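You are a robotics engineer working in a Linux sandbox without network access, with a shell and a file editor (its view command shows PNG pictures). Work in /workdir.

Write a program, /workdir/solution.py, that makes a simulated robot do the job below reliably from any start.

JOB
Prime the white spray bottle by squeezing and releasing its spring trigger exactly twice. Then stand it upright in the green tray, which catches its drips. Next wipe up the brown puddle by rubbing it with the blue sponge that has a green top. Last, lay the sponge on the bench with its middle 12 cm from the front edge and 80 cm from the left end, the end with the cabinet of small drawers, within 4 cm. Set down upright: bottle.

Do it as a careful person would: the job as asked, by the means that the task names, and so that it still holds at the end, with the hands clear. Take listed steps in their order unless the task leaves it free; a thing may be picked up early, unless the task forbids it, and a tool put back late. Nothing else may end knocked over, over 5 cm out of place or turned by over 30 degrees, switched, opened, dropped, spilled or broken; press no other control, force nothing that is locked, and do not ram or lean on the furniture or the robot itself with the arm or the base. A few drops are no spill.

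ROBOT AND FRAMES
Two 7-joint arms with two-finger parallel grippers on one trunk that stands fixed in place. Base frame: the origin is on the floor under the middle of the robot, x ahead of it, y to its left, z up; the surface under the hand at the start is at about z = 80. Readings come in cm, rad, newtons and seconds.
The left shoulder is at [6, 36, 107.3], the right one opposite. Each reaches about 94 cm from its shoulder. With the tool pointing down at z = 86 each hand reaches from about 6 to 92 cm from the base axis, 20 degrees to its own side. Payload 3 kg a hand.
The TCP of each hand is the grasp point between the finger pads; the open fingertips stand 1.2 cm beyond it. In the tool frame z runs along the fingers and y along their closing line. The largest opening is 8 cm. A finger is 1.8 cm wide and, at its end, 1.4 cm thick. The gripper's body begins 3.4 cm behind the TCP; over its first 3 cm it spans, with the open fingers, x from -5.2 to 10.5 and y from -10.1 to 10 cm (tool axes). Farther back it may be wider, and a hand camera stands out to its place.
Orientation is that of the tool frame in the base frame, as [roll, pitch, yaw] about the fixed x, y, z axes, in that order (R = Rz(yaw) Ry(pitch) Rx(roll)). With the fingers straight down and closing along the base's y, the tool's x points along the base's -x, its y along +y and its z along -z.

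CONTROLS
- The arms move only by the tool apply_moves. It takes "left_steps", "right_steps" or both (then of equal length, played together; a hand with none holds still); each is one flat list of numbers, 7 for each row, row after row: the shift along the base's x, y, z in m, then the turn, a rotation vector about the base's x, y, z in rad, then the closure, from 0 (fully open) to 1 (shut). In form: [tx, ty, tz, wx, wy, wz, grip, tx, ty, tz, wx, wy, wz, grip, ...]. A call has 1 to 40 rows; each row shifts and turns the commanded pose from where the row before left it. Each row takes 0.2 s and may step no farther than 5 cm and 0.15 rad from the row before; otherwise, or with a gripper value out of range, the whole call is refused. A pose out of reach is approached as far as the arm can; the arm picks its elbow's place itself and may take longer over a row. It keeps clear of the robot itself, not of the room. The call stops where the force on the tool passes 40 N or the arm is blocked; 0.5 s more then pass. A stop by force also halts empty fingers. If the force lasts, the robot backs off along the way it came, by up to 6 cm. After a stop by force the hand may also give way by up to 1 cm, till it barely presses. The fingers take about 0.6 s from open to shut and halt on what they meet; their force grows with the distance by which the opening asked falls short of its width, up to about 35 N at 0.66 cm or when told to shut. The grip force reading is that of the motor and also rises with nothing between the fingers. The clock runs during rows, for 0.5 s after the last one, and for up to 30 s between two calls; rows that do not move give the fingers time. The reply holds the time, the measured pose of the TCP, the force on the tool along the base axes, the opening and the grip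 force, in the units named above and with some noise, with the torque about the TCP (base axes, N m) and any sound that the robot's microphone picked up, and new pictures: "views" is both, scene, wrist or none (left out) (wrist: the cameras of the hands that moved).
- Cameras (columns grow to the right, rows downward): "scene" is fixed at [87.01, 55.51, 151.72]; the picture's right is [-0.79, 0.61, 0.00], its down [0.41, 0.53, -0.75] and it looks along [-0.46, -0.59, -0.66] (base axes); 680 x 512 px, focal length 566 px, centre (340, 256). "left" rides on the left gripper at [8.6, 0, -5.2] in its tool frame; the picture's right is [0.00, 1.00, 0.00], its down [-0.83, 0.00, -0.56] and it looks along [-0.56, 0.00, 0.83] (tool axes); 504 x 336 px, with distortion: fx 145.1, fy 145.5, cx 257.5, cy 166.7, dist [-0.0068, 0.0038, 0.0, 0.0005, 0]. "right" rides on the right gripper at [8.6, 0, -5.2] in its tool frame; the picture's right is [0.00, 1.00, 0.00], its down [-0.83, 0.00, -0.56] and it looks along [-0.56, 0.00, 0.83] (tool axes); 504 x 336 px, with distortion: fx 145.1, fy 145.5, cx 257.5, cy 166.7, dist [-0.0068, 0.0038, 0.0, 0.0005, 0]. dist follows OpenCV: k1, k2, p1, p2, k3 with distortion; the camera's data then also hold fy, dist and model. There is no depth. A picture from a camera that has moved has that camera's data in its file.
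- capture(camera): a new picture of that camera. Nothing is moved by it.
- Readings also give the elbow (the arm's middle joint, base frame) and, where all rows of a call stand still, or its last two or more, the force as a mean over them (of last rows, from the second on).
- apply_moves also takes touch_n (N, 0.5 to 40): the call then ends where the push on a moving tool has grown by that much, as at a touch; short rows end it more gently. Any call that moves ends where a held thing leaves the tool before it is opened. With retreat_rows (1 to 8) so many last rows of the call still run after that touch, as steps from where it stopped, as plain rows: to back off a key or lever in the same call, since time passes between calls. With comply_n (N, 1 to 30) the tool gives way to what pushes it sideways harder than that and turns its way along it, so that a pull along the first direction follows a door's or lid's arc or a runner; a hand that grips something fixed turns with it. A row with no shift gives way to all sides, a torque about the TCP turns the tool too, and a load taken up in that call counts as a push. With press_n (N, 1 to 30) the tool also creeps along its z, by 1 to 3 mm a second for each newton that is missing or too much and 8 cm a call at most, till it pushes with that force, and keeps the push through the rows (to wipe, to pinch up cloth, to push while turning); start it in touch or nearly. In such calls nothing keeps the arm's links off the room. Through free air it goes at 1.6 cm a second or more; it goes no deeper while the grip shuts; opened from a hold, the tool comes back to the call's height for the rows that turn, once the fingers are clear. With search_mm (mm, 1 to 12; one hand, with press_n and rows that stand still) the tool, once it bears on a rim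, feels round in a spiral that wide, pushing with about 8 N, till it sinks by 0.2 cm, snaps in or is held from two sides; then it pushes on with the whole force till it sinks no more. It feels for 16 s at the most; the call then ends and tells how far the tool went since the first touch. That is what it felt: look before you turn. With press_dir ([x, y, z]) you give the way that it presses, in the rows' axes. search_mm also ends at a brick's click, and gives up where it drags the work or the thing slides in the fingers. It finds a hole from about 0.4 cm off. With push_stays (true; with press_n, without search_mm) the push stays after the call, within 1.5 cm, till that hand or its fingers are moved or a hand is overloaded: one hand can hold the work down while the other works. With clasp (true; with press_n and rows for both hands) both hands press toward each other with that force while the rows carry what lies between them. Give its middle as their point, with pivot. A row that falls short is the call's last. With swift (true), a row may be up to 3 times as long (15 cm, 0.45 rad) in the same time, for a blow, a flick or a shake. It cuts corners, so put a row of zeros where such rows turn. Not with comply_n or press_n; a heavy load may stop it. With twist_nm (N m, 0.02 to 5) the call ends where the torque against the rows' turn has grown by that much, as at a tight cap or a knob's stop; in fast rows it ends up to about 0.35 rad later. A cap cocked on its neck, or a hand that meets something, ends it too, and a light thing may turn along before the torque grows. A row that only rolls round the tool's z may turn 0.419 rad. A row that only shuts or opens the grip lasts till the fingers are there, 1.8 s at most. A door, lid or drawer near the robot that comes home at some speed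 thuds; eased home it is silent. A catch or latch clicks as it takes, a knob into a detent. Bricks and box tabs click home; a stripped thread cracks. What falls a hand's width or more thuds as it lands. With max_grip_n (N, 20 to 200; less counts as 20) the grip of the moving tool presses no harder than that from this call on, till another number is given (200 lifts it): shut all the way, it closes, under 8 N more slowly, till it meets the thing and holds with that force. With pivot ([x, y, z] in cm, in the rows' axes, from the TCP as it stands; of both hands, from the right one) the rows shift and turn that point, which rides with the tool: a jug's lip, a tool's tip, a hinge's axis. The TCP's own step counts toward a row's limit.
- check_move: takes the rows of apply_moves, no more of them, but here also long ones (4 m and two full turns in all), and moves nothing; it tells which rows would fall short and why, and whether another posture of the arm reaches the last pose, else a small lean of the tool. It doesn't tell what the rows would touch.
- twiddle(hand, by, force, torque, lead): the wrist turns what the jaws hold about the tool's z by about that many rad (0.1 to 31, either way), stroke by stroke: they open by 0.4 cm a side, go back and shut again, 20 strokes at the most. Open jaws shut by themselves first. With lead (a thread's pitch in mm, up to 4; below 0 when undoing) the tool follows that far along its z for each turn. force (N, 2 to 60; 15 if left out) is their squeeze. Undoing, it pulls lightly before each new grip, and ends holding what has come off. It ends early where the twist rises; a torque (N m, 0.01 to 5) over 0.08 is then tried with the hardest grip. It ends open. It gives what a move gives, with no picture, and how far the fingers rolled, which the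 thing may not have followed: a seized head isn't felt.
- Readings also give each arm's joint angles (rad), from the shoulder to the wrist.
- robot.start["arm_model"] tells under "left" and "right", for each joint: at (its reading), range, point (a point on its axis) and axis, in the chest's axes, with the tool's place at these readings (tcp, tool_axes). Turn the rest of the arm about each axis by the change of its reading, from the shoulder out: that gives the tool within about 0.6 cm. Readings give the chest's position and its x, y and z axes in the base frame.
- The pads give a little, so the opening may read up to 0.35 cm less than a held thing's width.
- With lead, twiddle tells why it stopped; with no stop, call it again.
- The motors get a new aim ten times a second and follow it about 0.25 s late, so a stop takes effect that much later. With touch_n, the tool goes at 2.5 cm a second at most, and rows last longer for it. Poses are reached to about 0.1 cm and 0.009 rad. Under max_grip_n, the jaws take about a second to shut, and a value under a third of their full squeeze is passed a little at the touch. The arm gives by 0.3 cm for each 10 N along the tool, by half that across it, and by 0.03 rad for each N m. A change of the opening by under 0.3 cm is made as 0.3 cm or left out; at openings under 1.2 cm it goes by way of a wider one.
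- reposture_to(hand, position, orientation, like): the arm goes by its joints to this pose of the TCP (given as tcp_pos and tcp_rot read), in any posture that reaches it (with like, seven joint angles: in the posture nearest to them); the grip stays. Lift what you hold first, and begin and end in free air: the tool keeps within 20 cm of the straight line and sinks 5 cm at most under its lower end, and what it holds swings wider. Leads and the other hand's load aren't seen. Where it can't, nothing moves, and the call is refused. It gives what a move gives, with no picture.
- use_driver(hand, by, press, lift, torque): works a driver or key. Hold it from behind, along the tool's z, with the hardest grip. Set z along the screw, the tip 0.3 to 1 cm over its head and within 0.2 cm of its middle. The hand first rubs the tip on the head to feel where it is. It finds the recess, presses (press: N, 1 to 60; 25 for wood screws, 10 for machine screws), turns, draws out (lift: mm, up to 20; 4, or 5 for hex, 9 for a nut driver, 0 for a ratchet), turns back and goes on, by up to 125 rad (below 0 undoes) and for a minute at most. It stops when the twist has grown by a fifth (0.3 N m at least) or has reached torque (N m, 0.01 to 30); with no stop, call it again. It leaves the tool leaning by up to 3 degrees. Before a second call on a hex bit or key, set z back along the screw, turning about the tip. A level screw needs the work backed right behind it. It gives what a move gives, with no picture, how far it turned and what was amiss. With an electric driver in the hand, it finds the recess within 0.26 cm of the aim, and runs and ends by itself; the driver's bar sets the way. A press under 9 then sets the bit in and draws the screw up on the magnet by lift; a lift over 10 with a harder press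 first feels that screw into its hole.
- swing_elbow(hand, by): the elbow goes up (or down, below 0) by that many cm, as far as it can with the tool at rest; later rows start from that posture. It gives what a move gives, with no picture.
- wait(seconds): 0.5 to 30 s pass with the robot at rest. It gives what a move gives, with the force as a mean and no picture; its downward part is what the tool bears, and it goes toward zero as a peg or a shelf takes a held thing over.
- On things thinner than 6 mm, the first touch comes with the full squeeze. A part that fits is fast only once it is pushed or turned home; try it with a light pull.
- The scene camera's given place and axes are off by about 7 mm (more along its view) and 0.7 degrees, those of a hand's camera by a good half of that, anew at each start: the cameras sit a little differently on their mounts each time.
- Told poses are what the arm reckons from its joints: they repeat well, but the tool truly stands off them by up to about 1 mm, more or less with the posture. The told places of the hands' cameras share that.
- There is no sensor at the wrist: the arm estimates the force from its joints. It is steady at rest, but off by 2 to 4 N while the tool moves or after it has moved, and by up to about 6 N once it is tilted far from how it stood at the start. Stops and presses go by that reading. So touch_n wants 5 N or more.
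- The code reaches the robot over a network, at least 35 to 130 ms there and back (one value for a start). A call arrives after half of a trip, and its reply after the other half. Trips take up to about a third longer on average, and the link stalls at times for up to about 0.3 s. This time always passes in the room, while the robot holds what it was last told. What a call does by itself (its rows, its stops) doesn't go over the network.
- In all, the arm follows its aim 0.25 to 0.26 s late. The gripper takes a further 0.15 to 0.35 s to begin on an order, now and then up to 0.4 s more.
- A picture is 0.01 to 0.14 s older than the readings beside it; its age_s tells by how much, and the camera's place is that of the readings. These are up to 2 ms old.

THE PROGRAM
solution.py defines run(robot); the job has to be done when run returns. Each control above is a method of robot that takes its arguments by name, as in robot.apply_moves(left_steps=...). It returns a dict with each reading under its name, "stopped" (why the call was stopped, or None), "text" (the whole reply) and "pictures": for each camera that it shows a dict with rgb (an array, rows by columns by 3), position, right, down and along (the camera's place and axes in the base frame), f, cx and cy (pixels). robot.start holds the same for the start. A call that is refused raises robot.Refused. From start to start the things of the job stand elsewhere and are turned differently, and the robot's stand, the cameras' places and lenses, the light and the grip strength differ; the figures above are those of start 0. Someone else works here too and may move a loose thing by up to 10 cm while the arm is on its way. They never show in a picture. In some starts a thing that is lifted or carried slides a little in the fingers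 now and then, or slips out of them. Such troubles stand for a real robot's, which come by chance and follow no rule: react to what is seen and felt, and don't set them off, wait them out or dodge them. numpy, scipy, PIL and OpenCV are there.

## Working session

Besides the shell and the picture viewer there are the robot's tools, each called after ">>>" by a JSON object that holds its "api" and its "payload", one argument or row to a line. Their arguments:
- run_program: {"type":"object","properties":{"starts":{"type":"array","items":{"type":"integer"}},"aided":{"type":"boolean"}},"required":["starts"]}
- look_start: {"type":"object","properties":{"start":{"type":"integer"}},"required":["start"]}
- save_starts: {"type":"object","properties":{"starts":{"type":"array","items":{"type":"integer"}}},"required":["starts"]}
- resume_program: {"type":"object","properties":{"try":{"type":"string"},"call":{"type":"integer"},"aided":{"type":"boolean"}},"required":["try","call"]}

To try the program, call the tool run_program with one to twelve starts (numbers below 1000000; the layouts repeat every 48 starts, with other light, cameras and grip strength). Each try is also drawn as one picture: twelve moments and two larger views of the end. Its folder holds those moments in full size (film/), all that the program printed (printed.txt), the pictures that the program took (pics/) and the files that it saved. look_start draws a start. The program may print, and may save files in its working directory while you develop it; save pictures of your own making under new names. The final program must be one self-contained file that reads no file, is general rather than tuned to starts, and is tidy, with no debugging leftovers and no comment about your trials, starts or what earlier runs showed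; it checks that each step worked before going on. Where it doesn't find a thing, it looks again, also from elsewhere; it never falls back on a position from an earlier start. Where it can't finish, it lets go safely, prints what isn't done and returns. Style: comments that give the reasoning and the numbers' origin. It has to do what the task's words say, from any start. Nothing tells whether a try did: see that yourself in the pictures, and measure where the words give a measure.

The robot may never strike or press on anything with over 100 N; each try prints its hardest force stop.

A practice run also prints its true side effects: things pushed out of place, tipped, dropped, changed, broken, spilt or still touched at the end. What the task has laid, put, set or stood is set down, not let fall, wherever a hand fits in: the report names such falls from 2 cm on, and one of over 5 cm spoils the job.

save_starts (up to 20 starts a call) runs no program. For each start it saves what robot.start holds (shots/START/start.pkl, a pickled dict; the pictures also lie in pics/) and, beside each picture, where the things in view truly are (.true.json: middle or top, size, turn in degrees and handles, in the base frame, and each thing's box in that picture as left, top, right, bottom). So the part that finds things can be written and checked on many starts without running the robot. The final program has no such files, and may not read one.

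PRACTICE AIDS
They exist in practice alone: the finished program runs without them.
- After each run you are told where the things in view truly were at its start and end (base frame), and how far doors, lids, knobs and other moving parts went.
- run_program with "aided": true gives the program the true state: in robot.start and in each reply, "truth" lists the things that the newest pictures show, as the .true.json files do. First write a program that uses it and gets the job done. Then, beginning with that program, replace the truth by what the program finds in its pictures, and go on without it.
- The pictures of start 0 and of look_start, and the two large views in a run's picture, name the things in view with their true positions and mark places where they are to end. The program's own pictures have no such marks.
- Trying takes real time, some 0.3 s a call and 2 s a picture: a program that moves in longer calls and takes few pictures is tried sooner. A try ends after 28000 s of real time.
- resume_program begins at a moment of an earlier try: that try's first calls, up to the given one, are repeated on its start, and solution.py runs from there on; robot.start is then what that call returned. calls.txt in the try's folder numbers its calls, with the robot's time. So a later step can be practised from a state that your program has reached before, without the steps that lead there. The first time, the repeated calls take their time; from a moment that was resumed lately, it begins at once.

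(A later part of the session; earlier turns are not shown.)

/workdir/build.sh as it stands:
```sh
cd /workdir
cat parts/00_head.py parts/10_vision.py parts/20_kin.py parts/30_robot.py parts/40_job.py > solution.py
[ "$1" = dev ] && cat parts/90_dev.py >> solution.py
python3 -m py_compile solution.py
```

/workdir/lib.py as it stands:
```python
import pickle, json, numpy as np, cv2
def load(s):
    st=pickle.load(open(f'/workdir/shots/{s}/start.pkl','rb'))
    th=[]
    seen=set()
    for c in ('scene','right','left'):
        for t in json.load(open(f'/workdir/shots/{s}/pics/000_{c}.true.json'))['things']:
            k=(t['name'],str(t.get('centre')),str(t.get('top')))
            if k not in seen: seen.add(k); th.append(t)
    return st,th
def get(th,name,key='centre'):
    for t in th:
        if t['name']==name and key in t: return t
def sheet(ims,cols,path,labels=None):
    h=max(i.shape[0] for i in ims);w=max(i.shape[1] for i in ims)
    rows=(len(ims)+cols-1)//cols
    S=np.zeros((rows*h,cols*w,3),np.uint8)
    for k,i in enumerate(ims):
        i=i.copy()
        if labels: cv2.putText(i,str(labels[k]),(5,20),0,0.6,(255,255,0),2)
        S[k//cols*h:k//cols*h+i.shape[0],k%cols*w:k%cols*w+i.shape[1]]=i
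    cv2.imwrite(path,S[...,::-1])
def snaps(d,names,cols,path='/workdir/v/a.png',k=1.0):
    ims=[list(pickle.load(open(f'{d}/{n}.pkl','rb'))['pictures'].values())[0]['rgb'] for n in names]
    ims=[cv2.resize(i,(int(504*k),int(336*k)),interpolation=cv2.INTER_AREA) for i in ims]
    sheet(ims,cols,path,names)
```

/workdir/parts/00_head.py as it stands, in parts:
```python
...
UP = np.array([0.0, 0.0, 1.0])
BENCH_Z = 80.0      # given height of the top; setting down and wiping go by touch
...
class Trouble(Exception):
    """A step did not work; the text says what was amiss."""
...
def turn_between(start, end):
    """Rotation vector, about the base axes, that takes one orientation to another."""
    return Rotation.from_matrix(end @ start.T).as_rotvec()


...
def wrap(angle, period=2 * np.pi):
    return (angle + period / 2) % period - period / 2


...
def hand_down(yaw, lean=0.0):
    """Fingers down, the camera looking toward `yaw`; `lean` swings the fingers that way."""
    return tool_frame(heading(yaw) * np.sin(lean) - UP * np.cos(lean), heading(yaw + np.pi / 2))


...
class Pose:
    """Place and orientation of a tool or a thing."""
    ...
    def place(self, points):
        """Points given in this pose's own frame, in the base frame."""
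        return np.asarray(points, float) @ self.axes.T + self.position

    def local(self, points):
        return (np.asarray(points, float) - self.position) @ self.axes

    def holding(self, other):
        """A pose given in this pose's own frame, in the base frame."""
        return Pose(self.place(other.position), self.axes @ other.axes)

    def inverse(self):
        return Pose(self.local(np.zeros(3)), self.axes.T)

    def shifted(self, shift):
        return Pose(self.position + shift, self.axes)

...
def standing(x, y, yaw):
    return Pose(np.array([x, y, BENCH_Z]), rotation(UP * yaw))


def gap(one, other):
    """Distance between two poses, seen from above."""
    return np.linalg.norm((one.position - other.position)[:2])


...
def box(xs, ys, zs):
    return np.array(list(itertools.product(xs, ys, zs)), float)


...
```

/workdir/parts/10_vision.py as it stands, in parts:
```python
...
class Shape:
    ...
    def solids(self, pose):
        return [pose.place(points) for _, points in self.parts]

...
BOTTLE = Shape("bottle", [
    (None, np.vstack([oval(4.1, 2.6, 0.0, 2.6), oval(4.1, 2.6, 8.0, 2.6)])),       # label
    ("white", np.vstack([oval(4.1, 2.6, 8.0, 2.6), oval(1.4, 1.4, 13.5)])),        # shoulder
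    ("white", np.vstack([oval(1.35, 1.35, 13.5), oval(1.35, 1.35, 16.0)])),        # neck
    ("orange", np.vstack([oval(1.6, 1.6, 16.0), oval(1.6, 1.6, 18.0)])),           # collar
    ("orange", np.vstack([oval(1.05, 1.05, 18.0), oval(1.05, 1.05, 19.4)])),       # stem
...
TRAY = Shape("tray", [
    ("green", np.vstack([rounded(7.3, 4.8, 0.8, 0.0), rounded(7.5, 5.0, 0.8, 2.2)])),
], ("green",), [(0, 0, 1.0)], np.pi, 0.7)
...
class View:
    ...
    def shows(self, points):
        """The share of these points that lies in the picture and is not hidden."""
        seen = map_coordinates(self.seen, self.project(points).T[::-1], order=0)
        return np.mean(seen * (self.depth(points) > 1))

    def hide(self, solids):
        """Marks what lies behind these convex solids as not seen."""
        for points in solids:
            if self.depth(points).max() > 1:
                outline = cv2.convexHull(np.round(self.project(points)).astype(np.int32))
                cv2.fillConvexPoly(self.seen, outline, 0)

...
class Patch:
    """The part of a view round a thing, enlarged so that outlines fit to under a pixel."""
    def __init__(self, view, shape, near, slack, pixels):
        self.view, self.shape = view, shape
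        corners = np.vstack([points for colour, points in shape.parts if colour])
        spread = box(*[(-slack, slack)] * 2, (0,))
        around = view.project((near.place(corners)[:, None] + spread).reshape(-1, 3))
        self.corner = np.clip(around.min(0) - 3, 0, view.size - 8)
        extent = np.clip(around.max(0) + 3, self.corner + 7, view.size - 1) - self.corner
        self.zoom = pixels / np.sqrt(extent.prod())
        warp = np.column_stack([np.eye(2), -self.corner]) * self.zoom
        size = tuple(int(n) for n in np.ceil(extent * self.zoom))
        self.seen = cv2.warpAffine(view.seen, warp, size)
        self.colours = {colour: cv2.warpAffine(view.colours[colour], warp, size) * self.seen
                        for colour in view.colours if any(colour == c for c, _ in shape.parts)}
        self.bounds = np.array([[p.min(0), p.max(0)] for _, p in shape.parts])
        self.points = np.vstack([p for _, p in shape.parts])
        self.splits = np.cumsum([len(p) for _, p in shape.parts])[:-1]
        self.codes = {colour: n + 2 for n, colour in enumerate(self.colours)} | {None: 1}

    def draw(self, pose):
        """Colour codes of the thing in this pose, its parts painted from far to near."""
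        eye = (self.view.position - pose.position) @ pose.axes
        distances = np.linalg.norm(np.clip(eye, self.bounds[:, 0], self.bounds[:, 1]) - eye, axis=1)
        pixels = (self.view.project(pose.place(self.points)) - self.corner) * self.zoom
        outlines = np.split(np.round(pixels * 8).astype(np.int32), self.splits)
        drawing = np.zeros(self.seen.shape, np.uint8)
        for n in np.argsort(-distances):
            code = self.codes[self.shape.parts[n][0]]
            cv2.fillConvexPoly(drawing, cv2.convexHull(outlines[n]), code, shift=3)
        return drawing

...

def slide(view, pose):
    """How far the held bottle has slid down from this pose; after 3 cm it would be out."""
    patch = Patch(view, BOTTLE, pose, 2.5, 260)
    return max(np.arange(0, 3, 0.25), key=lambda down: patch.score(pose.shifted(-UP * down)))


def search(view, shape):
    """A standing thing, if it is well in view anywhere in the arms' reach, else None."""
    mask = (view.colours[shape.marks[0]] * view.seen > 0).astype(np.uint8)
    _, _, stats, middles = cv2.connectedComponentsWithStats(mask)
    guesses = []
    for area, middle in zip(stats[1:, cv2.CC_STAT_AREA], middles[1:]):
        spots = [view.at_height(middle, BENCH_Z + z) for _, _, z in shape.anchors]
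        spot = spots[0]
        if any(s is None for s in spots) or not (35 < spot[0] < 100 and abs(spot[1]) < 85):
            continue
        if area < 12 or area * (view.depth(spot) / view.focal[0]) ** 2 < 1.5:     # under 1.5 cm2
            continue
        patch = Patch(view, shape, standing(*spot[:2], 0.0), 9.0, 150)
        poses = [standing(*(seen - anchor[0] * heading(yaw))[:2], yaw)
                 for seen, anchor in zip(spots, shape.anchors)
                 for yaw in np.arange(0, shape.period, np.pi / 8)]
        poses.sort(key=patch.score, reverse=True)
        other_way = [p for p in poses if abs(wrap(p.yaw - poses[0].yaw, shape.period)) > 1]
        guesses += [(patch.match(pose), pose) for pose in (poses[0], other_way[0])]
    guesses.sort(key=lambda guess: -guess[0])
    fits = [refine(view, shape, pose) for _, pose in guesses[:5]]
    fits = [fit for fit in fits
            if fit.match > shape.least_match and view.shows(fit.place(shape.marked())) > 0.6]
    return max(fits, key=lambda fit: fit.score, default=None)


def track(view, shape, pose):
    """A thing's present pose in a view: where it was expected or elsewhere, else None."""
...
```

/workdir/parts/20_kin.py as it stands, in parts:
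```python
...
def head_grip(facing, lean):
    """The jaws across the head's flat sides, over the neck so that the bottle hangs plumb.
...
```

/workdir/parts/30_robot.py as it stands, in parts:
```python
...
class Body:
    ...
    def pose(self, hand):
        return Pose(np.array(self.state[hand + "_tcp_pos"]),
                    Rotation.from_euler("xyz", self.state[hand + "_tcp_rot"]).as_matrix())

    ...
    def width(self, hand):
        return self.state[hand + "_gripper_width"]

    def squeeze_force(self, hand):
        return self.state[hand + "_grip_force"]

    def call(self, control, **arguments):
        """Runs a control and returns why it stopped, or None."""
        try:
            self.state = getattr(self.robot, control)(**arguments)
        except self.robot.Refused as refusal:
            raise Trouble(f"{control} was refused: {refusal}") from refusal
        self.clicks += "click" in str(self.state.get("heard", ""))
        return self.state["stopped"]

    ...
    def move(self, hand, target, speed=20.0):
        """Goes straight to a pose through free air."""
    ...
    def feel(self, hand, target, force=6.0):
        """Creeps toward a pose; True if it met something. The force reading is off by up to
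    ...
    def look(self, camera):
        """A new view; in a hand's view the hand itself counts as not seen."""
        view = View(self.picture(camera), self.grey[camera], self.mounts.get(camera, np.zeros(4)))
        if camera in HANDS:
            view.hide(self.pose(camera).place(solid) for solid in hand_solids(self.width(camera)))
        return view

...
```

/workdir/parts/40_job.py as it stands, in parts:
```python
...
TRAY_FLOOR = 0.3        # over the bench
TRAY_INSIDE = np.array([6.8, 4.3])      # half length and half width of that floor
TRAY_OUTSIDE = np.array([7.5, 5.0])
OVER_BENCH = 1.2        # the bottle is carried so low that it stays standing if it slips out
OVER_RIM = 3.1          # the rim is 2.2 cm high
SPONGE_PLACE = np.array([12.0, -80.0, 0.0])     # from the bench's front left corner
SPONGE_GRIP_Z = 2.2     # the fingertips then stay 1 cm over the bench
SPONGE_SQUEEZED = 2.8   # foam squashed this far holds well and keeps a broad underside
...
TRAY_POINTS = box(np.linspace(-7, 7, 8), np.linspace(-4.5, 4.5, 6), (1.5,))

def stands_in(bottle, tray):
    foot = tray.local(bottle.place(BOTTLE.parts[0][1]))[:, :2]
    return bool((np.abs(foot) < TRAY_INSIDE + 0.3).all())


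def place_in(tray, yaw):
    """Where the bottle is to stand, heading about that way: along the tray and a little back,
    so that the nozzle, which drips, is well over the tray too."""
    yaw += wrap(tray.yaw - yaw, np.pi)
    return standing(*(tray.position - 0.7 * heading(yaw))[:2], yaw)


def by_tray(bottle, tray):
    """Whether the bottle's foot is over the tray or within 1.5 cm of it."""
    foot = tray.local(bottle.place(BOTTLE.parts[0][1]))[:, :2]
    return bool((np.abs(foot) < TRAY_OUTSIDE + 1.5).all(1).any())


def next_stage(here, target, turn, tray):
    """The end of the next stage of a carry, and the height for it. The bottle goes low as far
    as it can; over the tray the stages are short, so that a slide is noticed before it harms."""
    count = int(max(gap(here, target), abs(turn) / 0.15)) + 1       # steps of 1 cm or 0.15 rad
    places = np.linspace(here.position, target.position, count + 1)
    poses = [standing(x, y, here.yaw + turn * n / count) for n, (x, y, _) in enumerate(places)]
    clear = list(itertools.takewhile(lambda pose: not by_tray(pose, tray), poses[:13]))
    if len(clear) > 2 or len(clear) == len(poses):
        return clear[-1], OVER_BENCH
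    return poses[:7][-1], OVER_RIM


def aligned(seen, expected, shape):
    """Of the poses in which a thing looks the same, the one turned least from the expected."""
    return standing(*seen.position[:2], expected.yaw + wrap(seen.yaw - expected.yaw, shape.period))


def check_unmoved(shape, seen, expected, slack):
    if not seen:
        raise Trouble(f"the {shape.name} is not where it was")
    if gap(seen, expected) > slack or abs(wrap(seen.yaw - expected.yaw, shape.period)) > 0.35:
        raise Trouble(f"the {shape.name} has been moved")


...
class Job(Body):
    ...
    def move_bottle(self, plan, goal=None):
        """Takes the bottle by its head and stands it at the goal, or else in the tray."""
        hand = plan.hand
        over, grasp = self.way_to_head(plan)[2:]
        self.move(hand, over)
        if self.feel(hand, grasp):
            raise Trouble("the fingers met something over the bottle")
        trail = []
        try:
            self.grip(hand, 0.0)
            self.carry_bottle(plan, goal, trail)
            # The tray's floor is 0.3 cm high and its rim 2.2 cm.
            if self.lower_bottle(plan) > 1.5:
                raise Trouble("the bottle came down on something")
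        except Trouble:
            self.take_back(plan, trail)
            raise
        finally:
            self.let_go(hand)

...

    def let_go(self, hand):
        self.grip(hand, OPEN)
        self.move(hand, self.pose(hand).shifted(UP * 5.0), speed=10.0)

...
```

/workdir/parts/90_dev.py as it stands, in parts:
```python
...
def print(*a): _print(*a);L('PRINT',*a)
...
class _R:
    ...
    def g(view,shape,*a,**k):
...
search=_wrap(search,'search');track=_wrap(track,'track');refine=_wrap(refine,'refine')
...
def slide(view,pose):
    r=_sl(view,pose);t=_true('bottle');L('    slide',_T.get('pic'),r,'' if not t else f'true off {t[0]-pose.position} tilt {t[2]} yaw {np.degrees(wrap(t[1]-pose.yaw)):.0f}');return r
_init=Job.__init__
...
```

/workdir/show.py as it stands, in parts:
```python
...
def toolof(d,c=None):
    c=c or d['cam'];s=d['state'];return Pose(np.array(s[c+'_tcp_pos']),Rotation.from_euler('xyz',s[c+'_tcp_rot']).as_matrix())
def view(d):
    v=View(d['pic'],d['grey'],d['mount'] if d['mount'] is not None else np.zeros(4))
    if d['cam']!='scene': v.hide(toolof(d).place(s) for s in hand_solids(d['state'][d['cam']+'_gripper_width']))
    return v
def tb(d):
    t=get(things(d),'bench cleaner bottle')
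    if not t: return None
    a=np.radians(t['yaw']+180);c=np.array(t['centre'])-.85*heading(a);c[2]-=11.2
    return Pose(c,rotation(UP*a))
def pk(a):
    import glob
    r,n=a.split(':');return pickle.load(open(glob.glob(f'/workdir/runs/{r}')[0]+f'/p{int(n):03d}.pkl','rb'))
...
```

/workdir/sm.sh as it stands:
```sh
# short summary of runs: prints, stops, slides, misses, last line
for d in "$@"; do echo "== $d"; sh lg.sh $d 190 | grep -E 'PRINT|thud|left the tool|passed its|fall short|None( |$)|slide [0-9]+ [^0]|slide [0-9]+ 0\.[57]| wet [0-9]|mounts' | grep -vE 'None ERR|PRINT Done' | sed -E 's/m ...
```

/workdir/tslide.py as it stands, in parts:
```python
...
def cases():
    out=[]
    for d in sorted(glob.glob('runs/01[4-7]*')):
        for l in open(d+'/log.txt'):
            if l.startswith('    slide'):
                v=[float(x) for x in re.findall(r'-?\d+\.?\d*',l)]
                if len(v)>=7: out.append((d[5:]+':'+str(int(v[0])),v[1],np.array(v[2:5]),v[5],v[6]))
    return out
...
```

```bash
cd /workdir; cat > tslide2.py <<'EOF'
from tslide import *
def slope(a): return cv2.Sobel(a,cv2.CV_32F,1,0)/8+1j*cv2.Sobel(a,cv2.CV_32F,0,1)/8
def fit2(c):
    name,old,off,tilt,dyaw=c
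    d=pk(name);v=view(d);t=tb(d)
    tool=toolof(d)
    _,f,l=min(((np.linalg.norm(turn_between(tool.axes@hand_down(f,l).T,t.axes)),f,l) for f in(0,np.pi) for l in(0,.35,-.35,.7,-.7)))
    grip=head_grip(f,l);pose=tool.holding(grip.inverse())
    if name.startswith('014'): pose=pose.shifted(-UP*.3)
    true=pose.local(t.position)
    patch=Patch(v,BOTTLE,pose,2.5,200)
    warp=np.column_stack([np.eye(2),-patch.corner])*patch.zoom
    W=lambda a:cv2.warpAffine(a.astype(np.float32),warp,patch.seen.shape[::-1])
    seen=cv2.erode(patch.seen,np.ones((5,5)))>0.5
    Gs=[slope(cv2.GaussianBlur(W(a),(0,0),SIG))*patch.zoom for a in (np.log(v.bright+20),2*v.warmth)]
    norm=np.sqrt(sum(np.abs(g)**2 for g in Gs))+EPS
    Gs=[g/norm for g in Gs]
    def sc(x,z):
        dr=patch.draw(pose.holding(Pose(np.array([x,0,-z]),np.eye(3))))
        m=(dr>0).astype(np.float32)+(dr==patch.codes['orange'])
        s=slope(m);b=(np.abs(s)>0)&seen;s=s[b]
        return np.sqrt(sum((g[b]*s.conj()).real**2 for g in Gs)).sum()/(np.abs(s).sum()+20)
    G=[(sc(x,z),x,z) for x in np.arange(-2.5,2.6,.25) for z in np.arange(-.25,3,.25)]
    s,x,z=max(G);s0=max(g[0] for g in G if abs(g[1])<.6 and g[2]<.3)
    return name,f,l,true,x,z,s,s0
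SIG=float(sys.argv[1]);EPS=float(sys.argv[2])
if __name__=='__main__':
    C=cases()
    with Pool(2) as p:R=p.map(fit2,C)
    for r in R:
        name,f,l,true,x,z,s,s0=r
        if abs(true[2])>.5 or z>.55 or abs(x)>.8 or s-s0>.04: print(name,f'f {f:.0f} l {l}',true,'fit',x,-z,f'{s:.2f} {s0:.2f}')
    print(len(R),np.unique([r[5] for r in R if abs(r[3][2])<.5],return_counts=True))
EOF
time python3 tslide2.py 1.5 0.04
for d in runs/01[4-7]*; do python3 - $d <<'EOF'
import sys,re
F=None;out=[];last=None
for l in open(sys.argv[1]+'/log.txt'):
    if 'move_bottle/grip' in l: F=None;out.append('|')
    if 'carry_bottle/move' in l:
        f=float(re.search(r' F \[[^]]*, ([^],]*)\]',l).group(1))
        if F is None:F=f
        else: out.append(f'{f-F:.0f}')
    if l.startswith('    slide'):
        v=[float(x) for x in re.findall(r'-?\d+\.?\d*',l)]
        if len(v)>=7 and v[4]<-.8: out.append('*')
print(' '.join(out),end=' ')
EOF
done
```

```text
014_start26:31 f 3 l 0 [ 0.46  0.01 -1.23] fit 0.25 -1.5 0.58 0.41
014_start26:34 f 3 l 0 [ 0.38 -0.02 -1.2 ] fit 0.25 -1.5 0.61 0.43
014_start26:88 f 0 l 0 [ 1.19  0.29 -1.42] fit 2.0 -2.0 0.41 0.30
014_start26:91 f 0 l 0 [ 1.07  0.05 -1.47] fit 1.5 -2.0 0.47 0.35
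014_start7:83 f 3 l 0 [ 0.03  0.15 -1.61] fit -0.5 -2.0 0.55 0.42
014_start9:51 f 0 l 0 [ 0.05  0.02 -0.03] fit 0.25 -1.5 0.47 0.47
014_start9:54 f 0 l 0 [ 2.15  0.13 -1.1 ] fit 2.0 -1.25 0.42 0.32
014_start9:57 f 0 l 0 [ 2.25  0.07 -1.11] fit 2.0 -1.25 0.45 0.31
014_start9:60 f 0 l 0 [ 2.23  0.18 -1.1 ] fit 2.5 -2.0 0.48 0.37
015_start10:52 f 3 l 0 [-0.43  0.   -1.26] fit -1.0 -1.75 0.61 0.52
015_start10:55 f 3 l 0 [-0.58  0.03 -1.31] fit -1.0 -1.5 0.59 0.49
015_start10:57 f 3 l 0 [-0.48 -0.02 -1.29] fit -1.0 -1.75 0.62 0.51
015_start10:59 f 3 l 0 [-0.62 -0.07 -1.27] fit -1.0 -1.75 0.65 0.53
015_start12:57 f 3 l 0 [ 0.77  0.66 -1.08] fit 1.0 -0.75 0.43 0.29
015_start12:79 f 3 l 0 [ 0.56  0.08 -1.33] fit 0.25 -1.5 0.51 0.41
016_start18:52 f 3 l 0 [ 0.35  0.03 -1.14] fit 0.0 -1.5 0.59 0.46
017_start31:52 f 0 l 0 [-0.05  0.06  0.02] fit 0.25 -0.75 0.50 0.50
017_start31:90 f 0 l 0 [ 0.11  0.06 -0.04] fit 0.25 -0.75 0.50 0.49
017_start31:169 f 0 l 0 [ 0.17 -0.04  0.08] fit 0.25 -0.75 0.50 0.50
017_start37:63 f 3 l -0.35 [ 0.15  0.01 -0.05] fit -0.5 -0.75 0.56 0.54
017_start40:87 f 3 l 0 [-1.73 -0.04 -1.2 ] fit -2.25 -2.0 0.53 0.25
017_start40:89 f 3 l 0 [-1.68 -0.11 -1.23] fit -2.5 -2.25 0.53 0.26
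017_start40:92 f 3 l 0 [-1.74  0.04 -1.17] fit -2.0 -1.75 0.55 0.26
017_start40:94 f 3 l 0 [-1.8  -0.08 -1.26] fit -2.25 -1.75 0.57 0.29
017_start40:96 f 3 l 0 [-1.75 -0.04 -1.19] fit -2.0 -1.5 0.58 0.28
017_start40:98 f 3 l 0 [-1.83 -0.05 -1.2 ] fit -2.0 -1.5 0.58 0.28
017_start40:100 f 3 l 0 [-1.73 -0.08 -1.2 ] fit -2.0 -1.5 0.57 0.29
017_start40:102 f 3 l 0 [-1.81  0.   -1.18] fit -2.0 -1.5 0.55 0.29
017_start40:104 f 3 l 0 [-1.79 -0.05 -1.23] fit -2.0 -1.5 0.53 0.29
017_start44:54 f 3 l -0.7 [ 2.31  0.01 -1.25] fit 2.25 -1.75 0.63 0.31
252 (array([-0.25,  0.  ,  0.25,  0.5 ,  0.75,  1.5 ]), array([15, 86, 81, 40,  4,  1]))
| | 0 -1 0 -1 | | -1 -3 -1 | | 2 | | 2 3 | | 1 * -6 -6 | | 6 * -0 0 | | -1 0 | | 9 * 6 | | -1 | | 9 * 0 0 -0 0 | | 2 0 0 0 | | 1 | | 2 2 2 2 3 1 | | 10 * -0 1 0 2 | | -1 | | 1 1 2 1 1 | | -1 7 * | | 8 * | | -0 1 | | 1 1 1 2 0 2 1 0 | | 2 1 2 2 2 | | -0 2 1 1 1 0 | | 3 1 2 0 1 | | 0 -1 0 -1 0 | | 1 -0 2 2 2 | | 0 0 -2 0 0 1 | | -1 -1 1 1 2 -0 | | 3 * | | 0 2 -1 1 1 | | 1 0 1 2 1 | | 0 0 -1 0 -0 -0 | | 2 2 2 0 | | 2 1 2 1 | | -1 -1 -2 -0 -2 | | 1 0 1 2 | | 2 2 -0 3 2 0 | | 2 2 2 1 1 | | 0 0 1 0 0 0 | | 2 -0 0 2 0 -1 2 | | | | | | | | | | | | | | 0 1 0 0 1 | | 1 0 -0 -1 -2 -2 -1 -2 | | 1 1 1 2 0 | | -1 -2 1 2 -1 | | 2 1 2 2 2 | | -0 1 0 0 -0 | | 2 2 -0 1 -0 -0 | | 0 0 1 -1 -0 | | 1 | | 2 0 1 -0 1 1 1 | | 3 | | 9 * 10 * -0 1 * 1 * 1 * 0 * 0 * 2 * 1 * | | 1 2 -0 2 1 1 | | 8 * | | | | | | | | | | | | | | 
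real	0m38.522s
user	1m11.985s
sys	0m1.860s
```

```bash
cd /workdir; python3 - <<'EOF'
import glob,pickle,numpy as np,re
from lib import *
for d in sorted(glob.glob('runs/01[2-7]*')):
    ps=sorted(glob.glob(d+'/p*.pkl'))
    if not ps: continue
    s=int(d.split('start')[-1]);hist={}
    for p in ps:
        D=pickle.load(open(p,'rb'));T=D['truth'] or []
        T=T.get('things',T) if isinstance(T,dict) else T
        for t in T:
            c=t.get('centre') or t.get('top')
            if c is None or 'trigger' in t['name']: continue
            if t['name'] in('bench cleaner bottle','passed parts tray','sponge'):
                h=hist.setdefault(t['name'],[])
                if not h or np.hypot(c[0]-h[-1][0][0],c[1]-h[-1][0][1])>1.5: h.append((c[:2],p[-7:-4],D['st'][-3:]))
    out=[]
    for n,h in hist.items():
        if len(h)>1 and not(n.startswith('bench') and any(k in '/'.join(h[1][2]) for k in('centre_on','held','leave','carry'))) and not (n=='sponge' and 'wet_spots' in h[1][2]): out.append((n,h[0][:2],h[1]))
    if out: print(d,out)
EOF
```

```text
runs/012_start9 [('bench cleaner bottle', ([70.2, -14.0], '004'), ([70.0, -16.9], '074', ['find', 'look_past_bottle', 'look']))]
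runs/017_start40 [('passed parts tray', ([56.1, -42.8], '004'), ([55.0, -48.7], '094', ['carry_bottle', 'see_held_bottle', 'look']))]
```

```bash
cd /workdir; cp -r parts parts_v1; python3 - <<'EOF'
import re
p='parts/10_vision.py';s=open(p).read()
old=s[s.index("        warp = np.column_stack([np.eye(2), -self.corner]) * self.zoom"):s.index("        self.bounds = np.array(")]
new='''        self.size = tuple(int(n) for n in np.ceil(extent * self.zoom))
        self.seen = self.cut(view.seen)
        self.colours = {colour: self.cut(view.colours[colour]) * self.seen
                        for colour in view.colours if any(colour == c for c, _ in shape.parts)}
'''
s=s.replace(old,new)
s=s.replace('''    def draw(self, pose):
        """Colour codes''','''    def cut(self, layer):
        warp = np.column_stack([np.eye(2), -self.corner]) * self.zoom
        return cv2.warpAffine(layer.astype(np.float32), warp, self.size)

    def draw(self, pose):
        """Colour codes''')
old=s[s.index("def slide(view, pose):"):s.index("def search(view, shape):")]
new='''def slopes(layer):
    """A layer's gradient for each pixel, as complex numbers."""
    return (cv2.Sobel(layer, cv2.CV_32F, 1, 0) + 1j * cv2.Sobel(layer, cv2.CV_32F, 0, 1)) / 8


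def slide(view, pose):
    """The shift, in its own frame, by which the held bottle has slid from this pose, or None.

    Between the flat jaws it can go down, ahead or back; after 3 cm it would be out. This
    goes by edges rather than colours, since from behind the head hides all the orange.
    """
    patch = Patch(view, BOTTLE, pose, 2.5, 200)
    seen = cv2.erode(patch.seen, np.ones((5, 5))) > 0.5
    edges = np.array([slopes(cv2.GaussianBlur(patch.cut(layer), (0, 0), 1.5)) * patch.zoom
                      for layer in (np.log(view.bright + 20), 2 * view.warmth)])
    edges /= np.linalg.norm(edges, axis=0) + 0.04     # all edges over the grain count alike

    def agreement(shift):
        drawing = patch.draw(pose.holding(Pose(shift, np.eye(3))))
        outline = slopes((drawing > 0).astype(np.float32) + (drawing == patch.codes["orange"]))
        on = (outline != 0) & seen
        across = (edges[:, on] * outline[on].conj()).real
        return np.linalg.norm(across, axis=0).sum() / (np.abs(outline[on]).sum() + 20)

    shifts = box(np.arange(-2.5, 2.6, 0.25), (0,), np.arange(0.25, -3, -0.25))
    values = np.array([agreement(shift) for shift in shifts])
    in_place = np.abs(shifts / [0.6, 1, 0.3]).max(1) < 1      # the play of an ordinary grip
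    # A slide of 1 cm gains about 0.1; blur and background account for under 0.04.
    return shifts[values.argmax()] if values.max() > values[in_place].max() + 0.06 else None


'''
s=s.replace(old,new)
open(p,'w').write(s)

p='parts/40_job.py';s=open(p).read()
s=s.replace('''def by_tray(bottle, tray):
    """Whether the bottle's foot is over the tray or within 1.5 cm of it."""
    foot = tray.local(bottle.place(BOTTLE.parts[0][1]))[:, :2]
    return bool((np.abs(foot) < TRAY_OUTSIDE + 1.5).all(1).any())
''','''def by_tray(bottle, tray, margin=1.5):
    """Whether the bottle's foot is over the tray or within that margin of it."""
    foot = tray.local(bottle.place(BOTTLE.parts[0][1]))[:, :2]
    return bool((np.abs(foot) < TRAY_OUTSIDE + margin).all(1).any())
''')
s=s.replace("return poses[:7][-1], OVER_RIM","return poses[:5][-1], OVER_RIM")
old=s[s.index("            # The tray's floor is 0.3 cm high and its rim 2.2 cm."):s.index("    def let_go(self, hand):")]
new='''            if self.lower_bottle(plan) > (TRAY_FLOOR + TRAY_RIM) / 2:
                raise Trouble("the bottle came down on something")
        except Trouble:
            self.take_back(plan, trail)
            raise
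        finally:
            self.let_go(hand)

    def holds_bottle(self, hand):
        return 1.9 < self.width(hand) < 2.9 and self.squeeze_force(hand) > 10     # 2.4 cm head

    def held_bottle(self, plan):
        if not self.holds_bottle(plan.hand):
            raise Trouble("the bottle is not in the fingers")
        return self.pose(plan.hand).holding(plan.grip.inverse())

    def notice_slide(self, plan, view, hanging):
        """Whether the bottle has slid in the fingers; the plan's grip is then put right.
        `hanging` is the upward force that was read when the bottle had just been lifted."""
        shift = slide(view, self.held_bottle(plan))
        # Its weight of 5.5 N goes off the hand once it has slid down onto something.
        if shift is None and self.upward_force(plan.hand) > hanging + 4.5:
            shift = -UP * (OVER_RIM - TRAY_RIM)
        if shift is not None:
            plan.grip = plan.grip.shifted(-shift)
        return shift is not None

    def follow_tray(self, view):
        """Notes where the tray is, if it shows. It is too light to be felt, so a tray that
        has moved with the bottle beside it may have been pushed, and must not be followed."""
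        view.hide(BOTTLE.solids(self.bottle))
        if view.shows(self.tray.place(TRAY_POINTS)) > 0.45:
            expected, seen = self.tray, track(view, TRAY, self.tray)
            if seen:
                self.tray = aligned(seen, expected, TRAY)
            check_unmoved(TRAY, seen, expected, 1.2 if by_tray(self.bottle, expected) else 3.0)

    def carry_bottle(self, plan, goal, trail):
        """Takes the held bottle over the goal in stages, with a look after each. `trail` gets
        the places that it passes."""
        last_yaw, turn, hanging = self.bottle.yaw + plan.turn, plan.turn, np.inf
        for _ in range(25):
            view = self.look(plan.hand)
            slid = self.notice_slide(plan, view, hanging)
            self.bottle = self.held_bottle(plan)
            self.follow_tray(view)
            here = upright(self.bottle)
            target = goal or place_in(self.tray, last_yaw)
            turn += wrap(target.yaw - here.yaw - turn)
            if gap(here, target) < 0.5 and abs(turn) < 0.1 or slid and stands_in(here, self.tray):
                return
            trail.append(here)
            # Only over the rim is there no place to stand it for a new grip.
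            if slid and not by_tray(here, self.tray, CLEAR_OF_RIM):
                raise Trouble("the bottle has slid in the fingers and needs a new grip")
            there, height = next_stage(here, target, turn, self.tray)
            if self.bottle.position[2] < BENCH_Z + height - 0.3:
                self.move(plan.hand, here.shifted(UP * height).holding(plan.grip), speed=8.0)
                hanging = self.upward_force(plan.hand)
            self.move(plan.hand, there.shifted(UP * height).holding(plan.grip), speed=10.0)
            turn -= wrap(there.yaw - here.yaw)
        raise Trouble("the bottle could not be brought over its place")

    def lower_bottle(self, plan):
        """Lowers the bottle till it bears on something; returns how high over the bench."""
        hang = self.held_bottle(plan).position[2] - BENCH_Z
        self.feel(plan.hand, self.pose(plan.hand).shifted(-UP * (hang + 3.0)))
        bottle = self.held_bottle(plan)
        self.bottle = upright(bottle)
        return bottle.position[2] - BENCH_Z

    def take_back(self, plan, trail):
        """After a mishap, stands the bottle on the last free spot of its trail, if it is still
        in the fingers."""
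        free = [n for n, pose in enumerate(trail) if not by_tray(pose, self.tray, CLEAR_OF_RIM)]
        way = trail[max(free, default=0):][::-1]
        try:
            here = upright(self.held_bottle(plan))
            if way and gap(here, way[-1]) > 0.5:
                for pose in (here, *way):
                    high = pose.shifted(UP * (OVER_RIM + 0.7))
                    self.move(plan.hand, high.holding(plan.grip), speed=10.0)
        except Trouble as trouble:
            print(trouble)
        if self.holds_bottle(plan.hand):
            self.lower_bottle(plan)
        else:
            self.bottle = None

'''
s=s.replace(old,new)
s=s.replace('''TRAY_INSIDE =''','''TRAY_RIM = 2.2
TRAY_INSIDE =''',1)
s=s.replace('''OVER_RIM = 3.1          # the rim is 2.2 cm high
''','''OVER_RIM = 3.1
CLEAR_OF_RIM = 0.6      # a little over the error of seeing tray and bottle
''')
s=s.replace('''def stands_in(bottle, tray):''','''def upright(pose):
    return standing(*pose.position[:2], pose.yaw)


def stands_in(bottle, tray):''')
open(p,'w').write(s)

p='parts/30_robot.py';s=open(p).read()
s=s.replace('''    def call(self, control''','''    def upward_force(self, hand):
        return self.state[hand + "_force"][2]

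    def call(self, control''')
open(p,'w').write(s)
EOF
sed -i "s/'' if not t else f'true off/'' if not t else f'true off/" parts/90_dev.py
sed -i 's/slide \[0-9\]+ \[^0\]|slide \[0-9\]+ 0\\.\[57\]/slide [0-9]+ [^N]/; s/None( |\$)|/(search|track) [0-9]+ [a-z]+ None|/' sm.sh; cat sm.sh
sh build.sh dev; python3 - <<'EOF'
import pickle
d=pickle.load(open('/workdir/shots/0/start.pkl','rb'));print(d['arm_model']['left']['range'])
EOF
grep -h 'lower_bottle/feel' runs/01[567]*/log.txt | grep stand_in | awk '{print $8}' | tr -d ']' | sort -n | uniq -c | tr '\n' ' '
```

```text
# short summary of runs: prints, stops, slides, misses, last line
for d in "$@"; do echo "== $d"; sh lg.sh $d 190 | grep -E 'PRINT|thud|left the tool|passed its|fall short|(search|track) [0-9]+ [a-z]+ None|slide [0-9]+ [^N]| wet [0-9]|mounts' | grep -vE 'None ERR|PRINT Done' | sed -E 's/mounts \{.*\} corner/corner/; s/np.float64//g; s/array//g' | head -${N:-14}; done
[[-2.86234, 2.86234], [-1.72788, 1.72788], [-2.86234, 2.86234], [0.10472, 3.03687], [-2.86234, 2.86234], [-0.57596, 3.12414], [-3.64774, 2.07694]]
```

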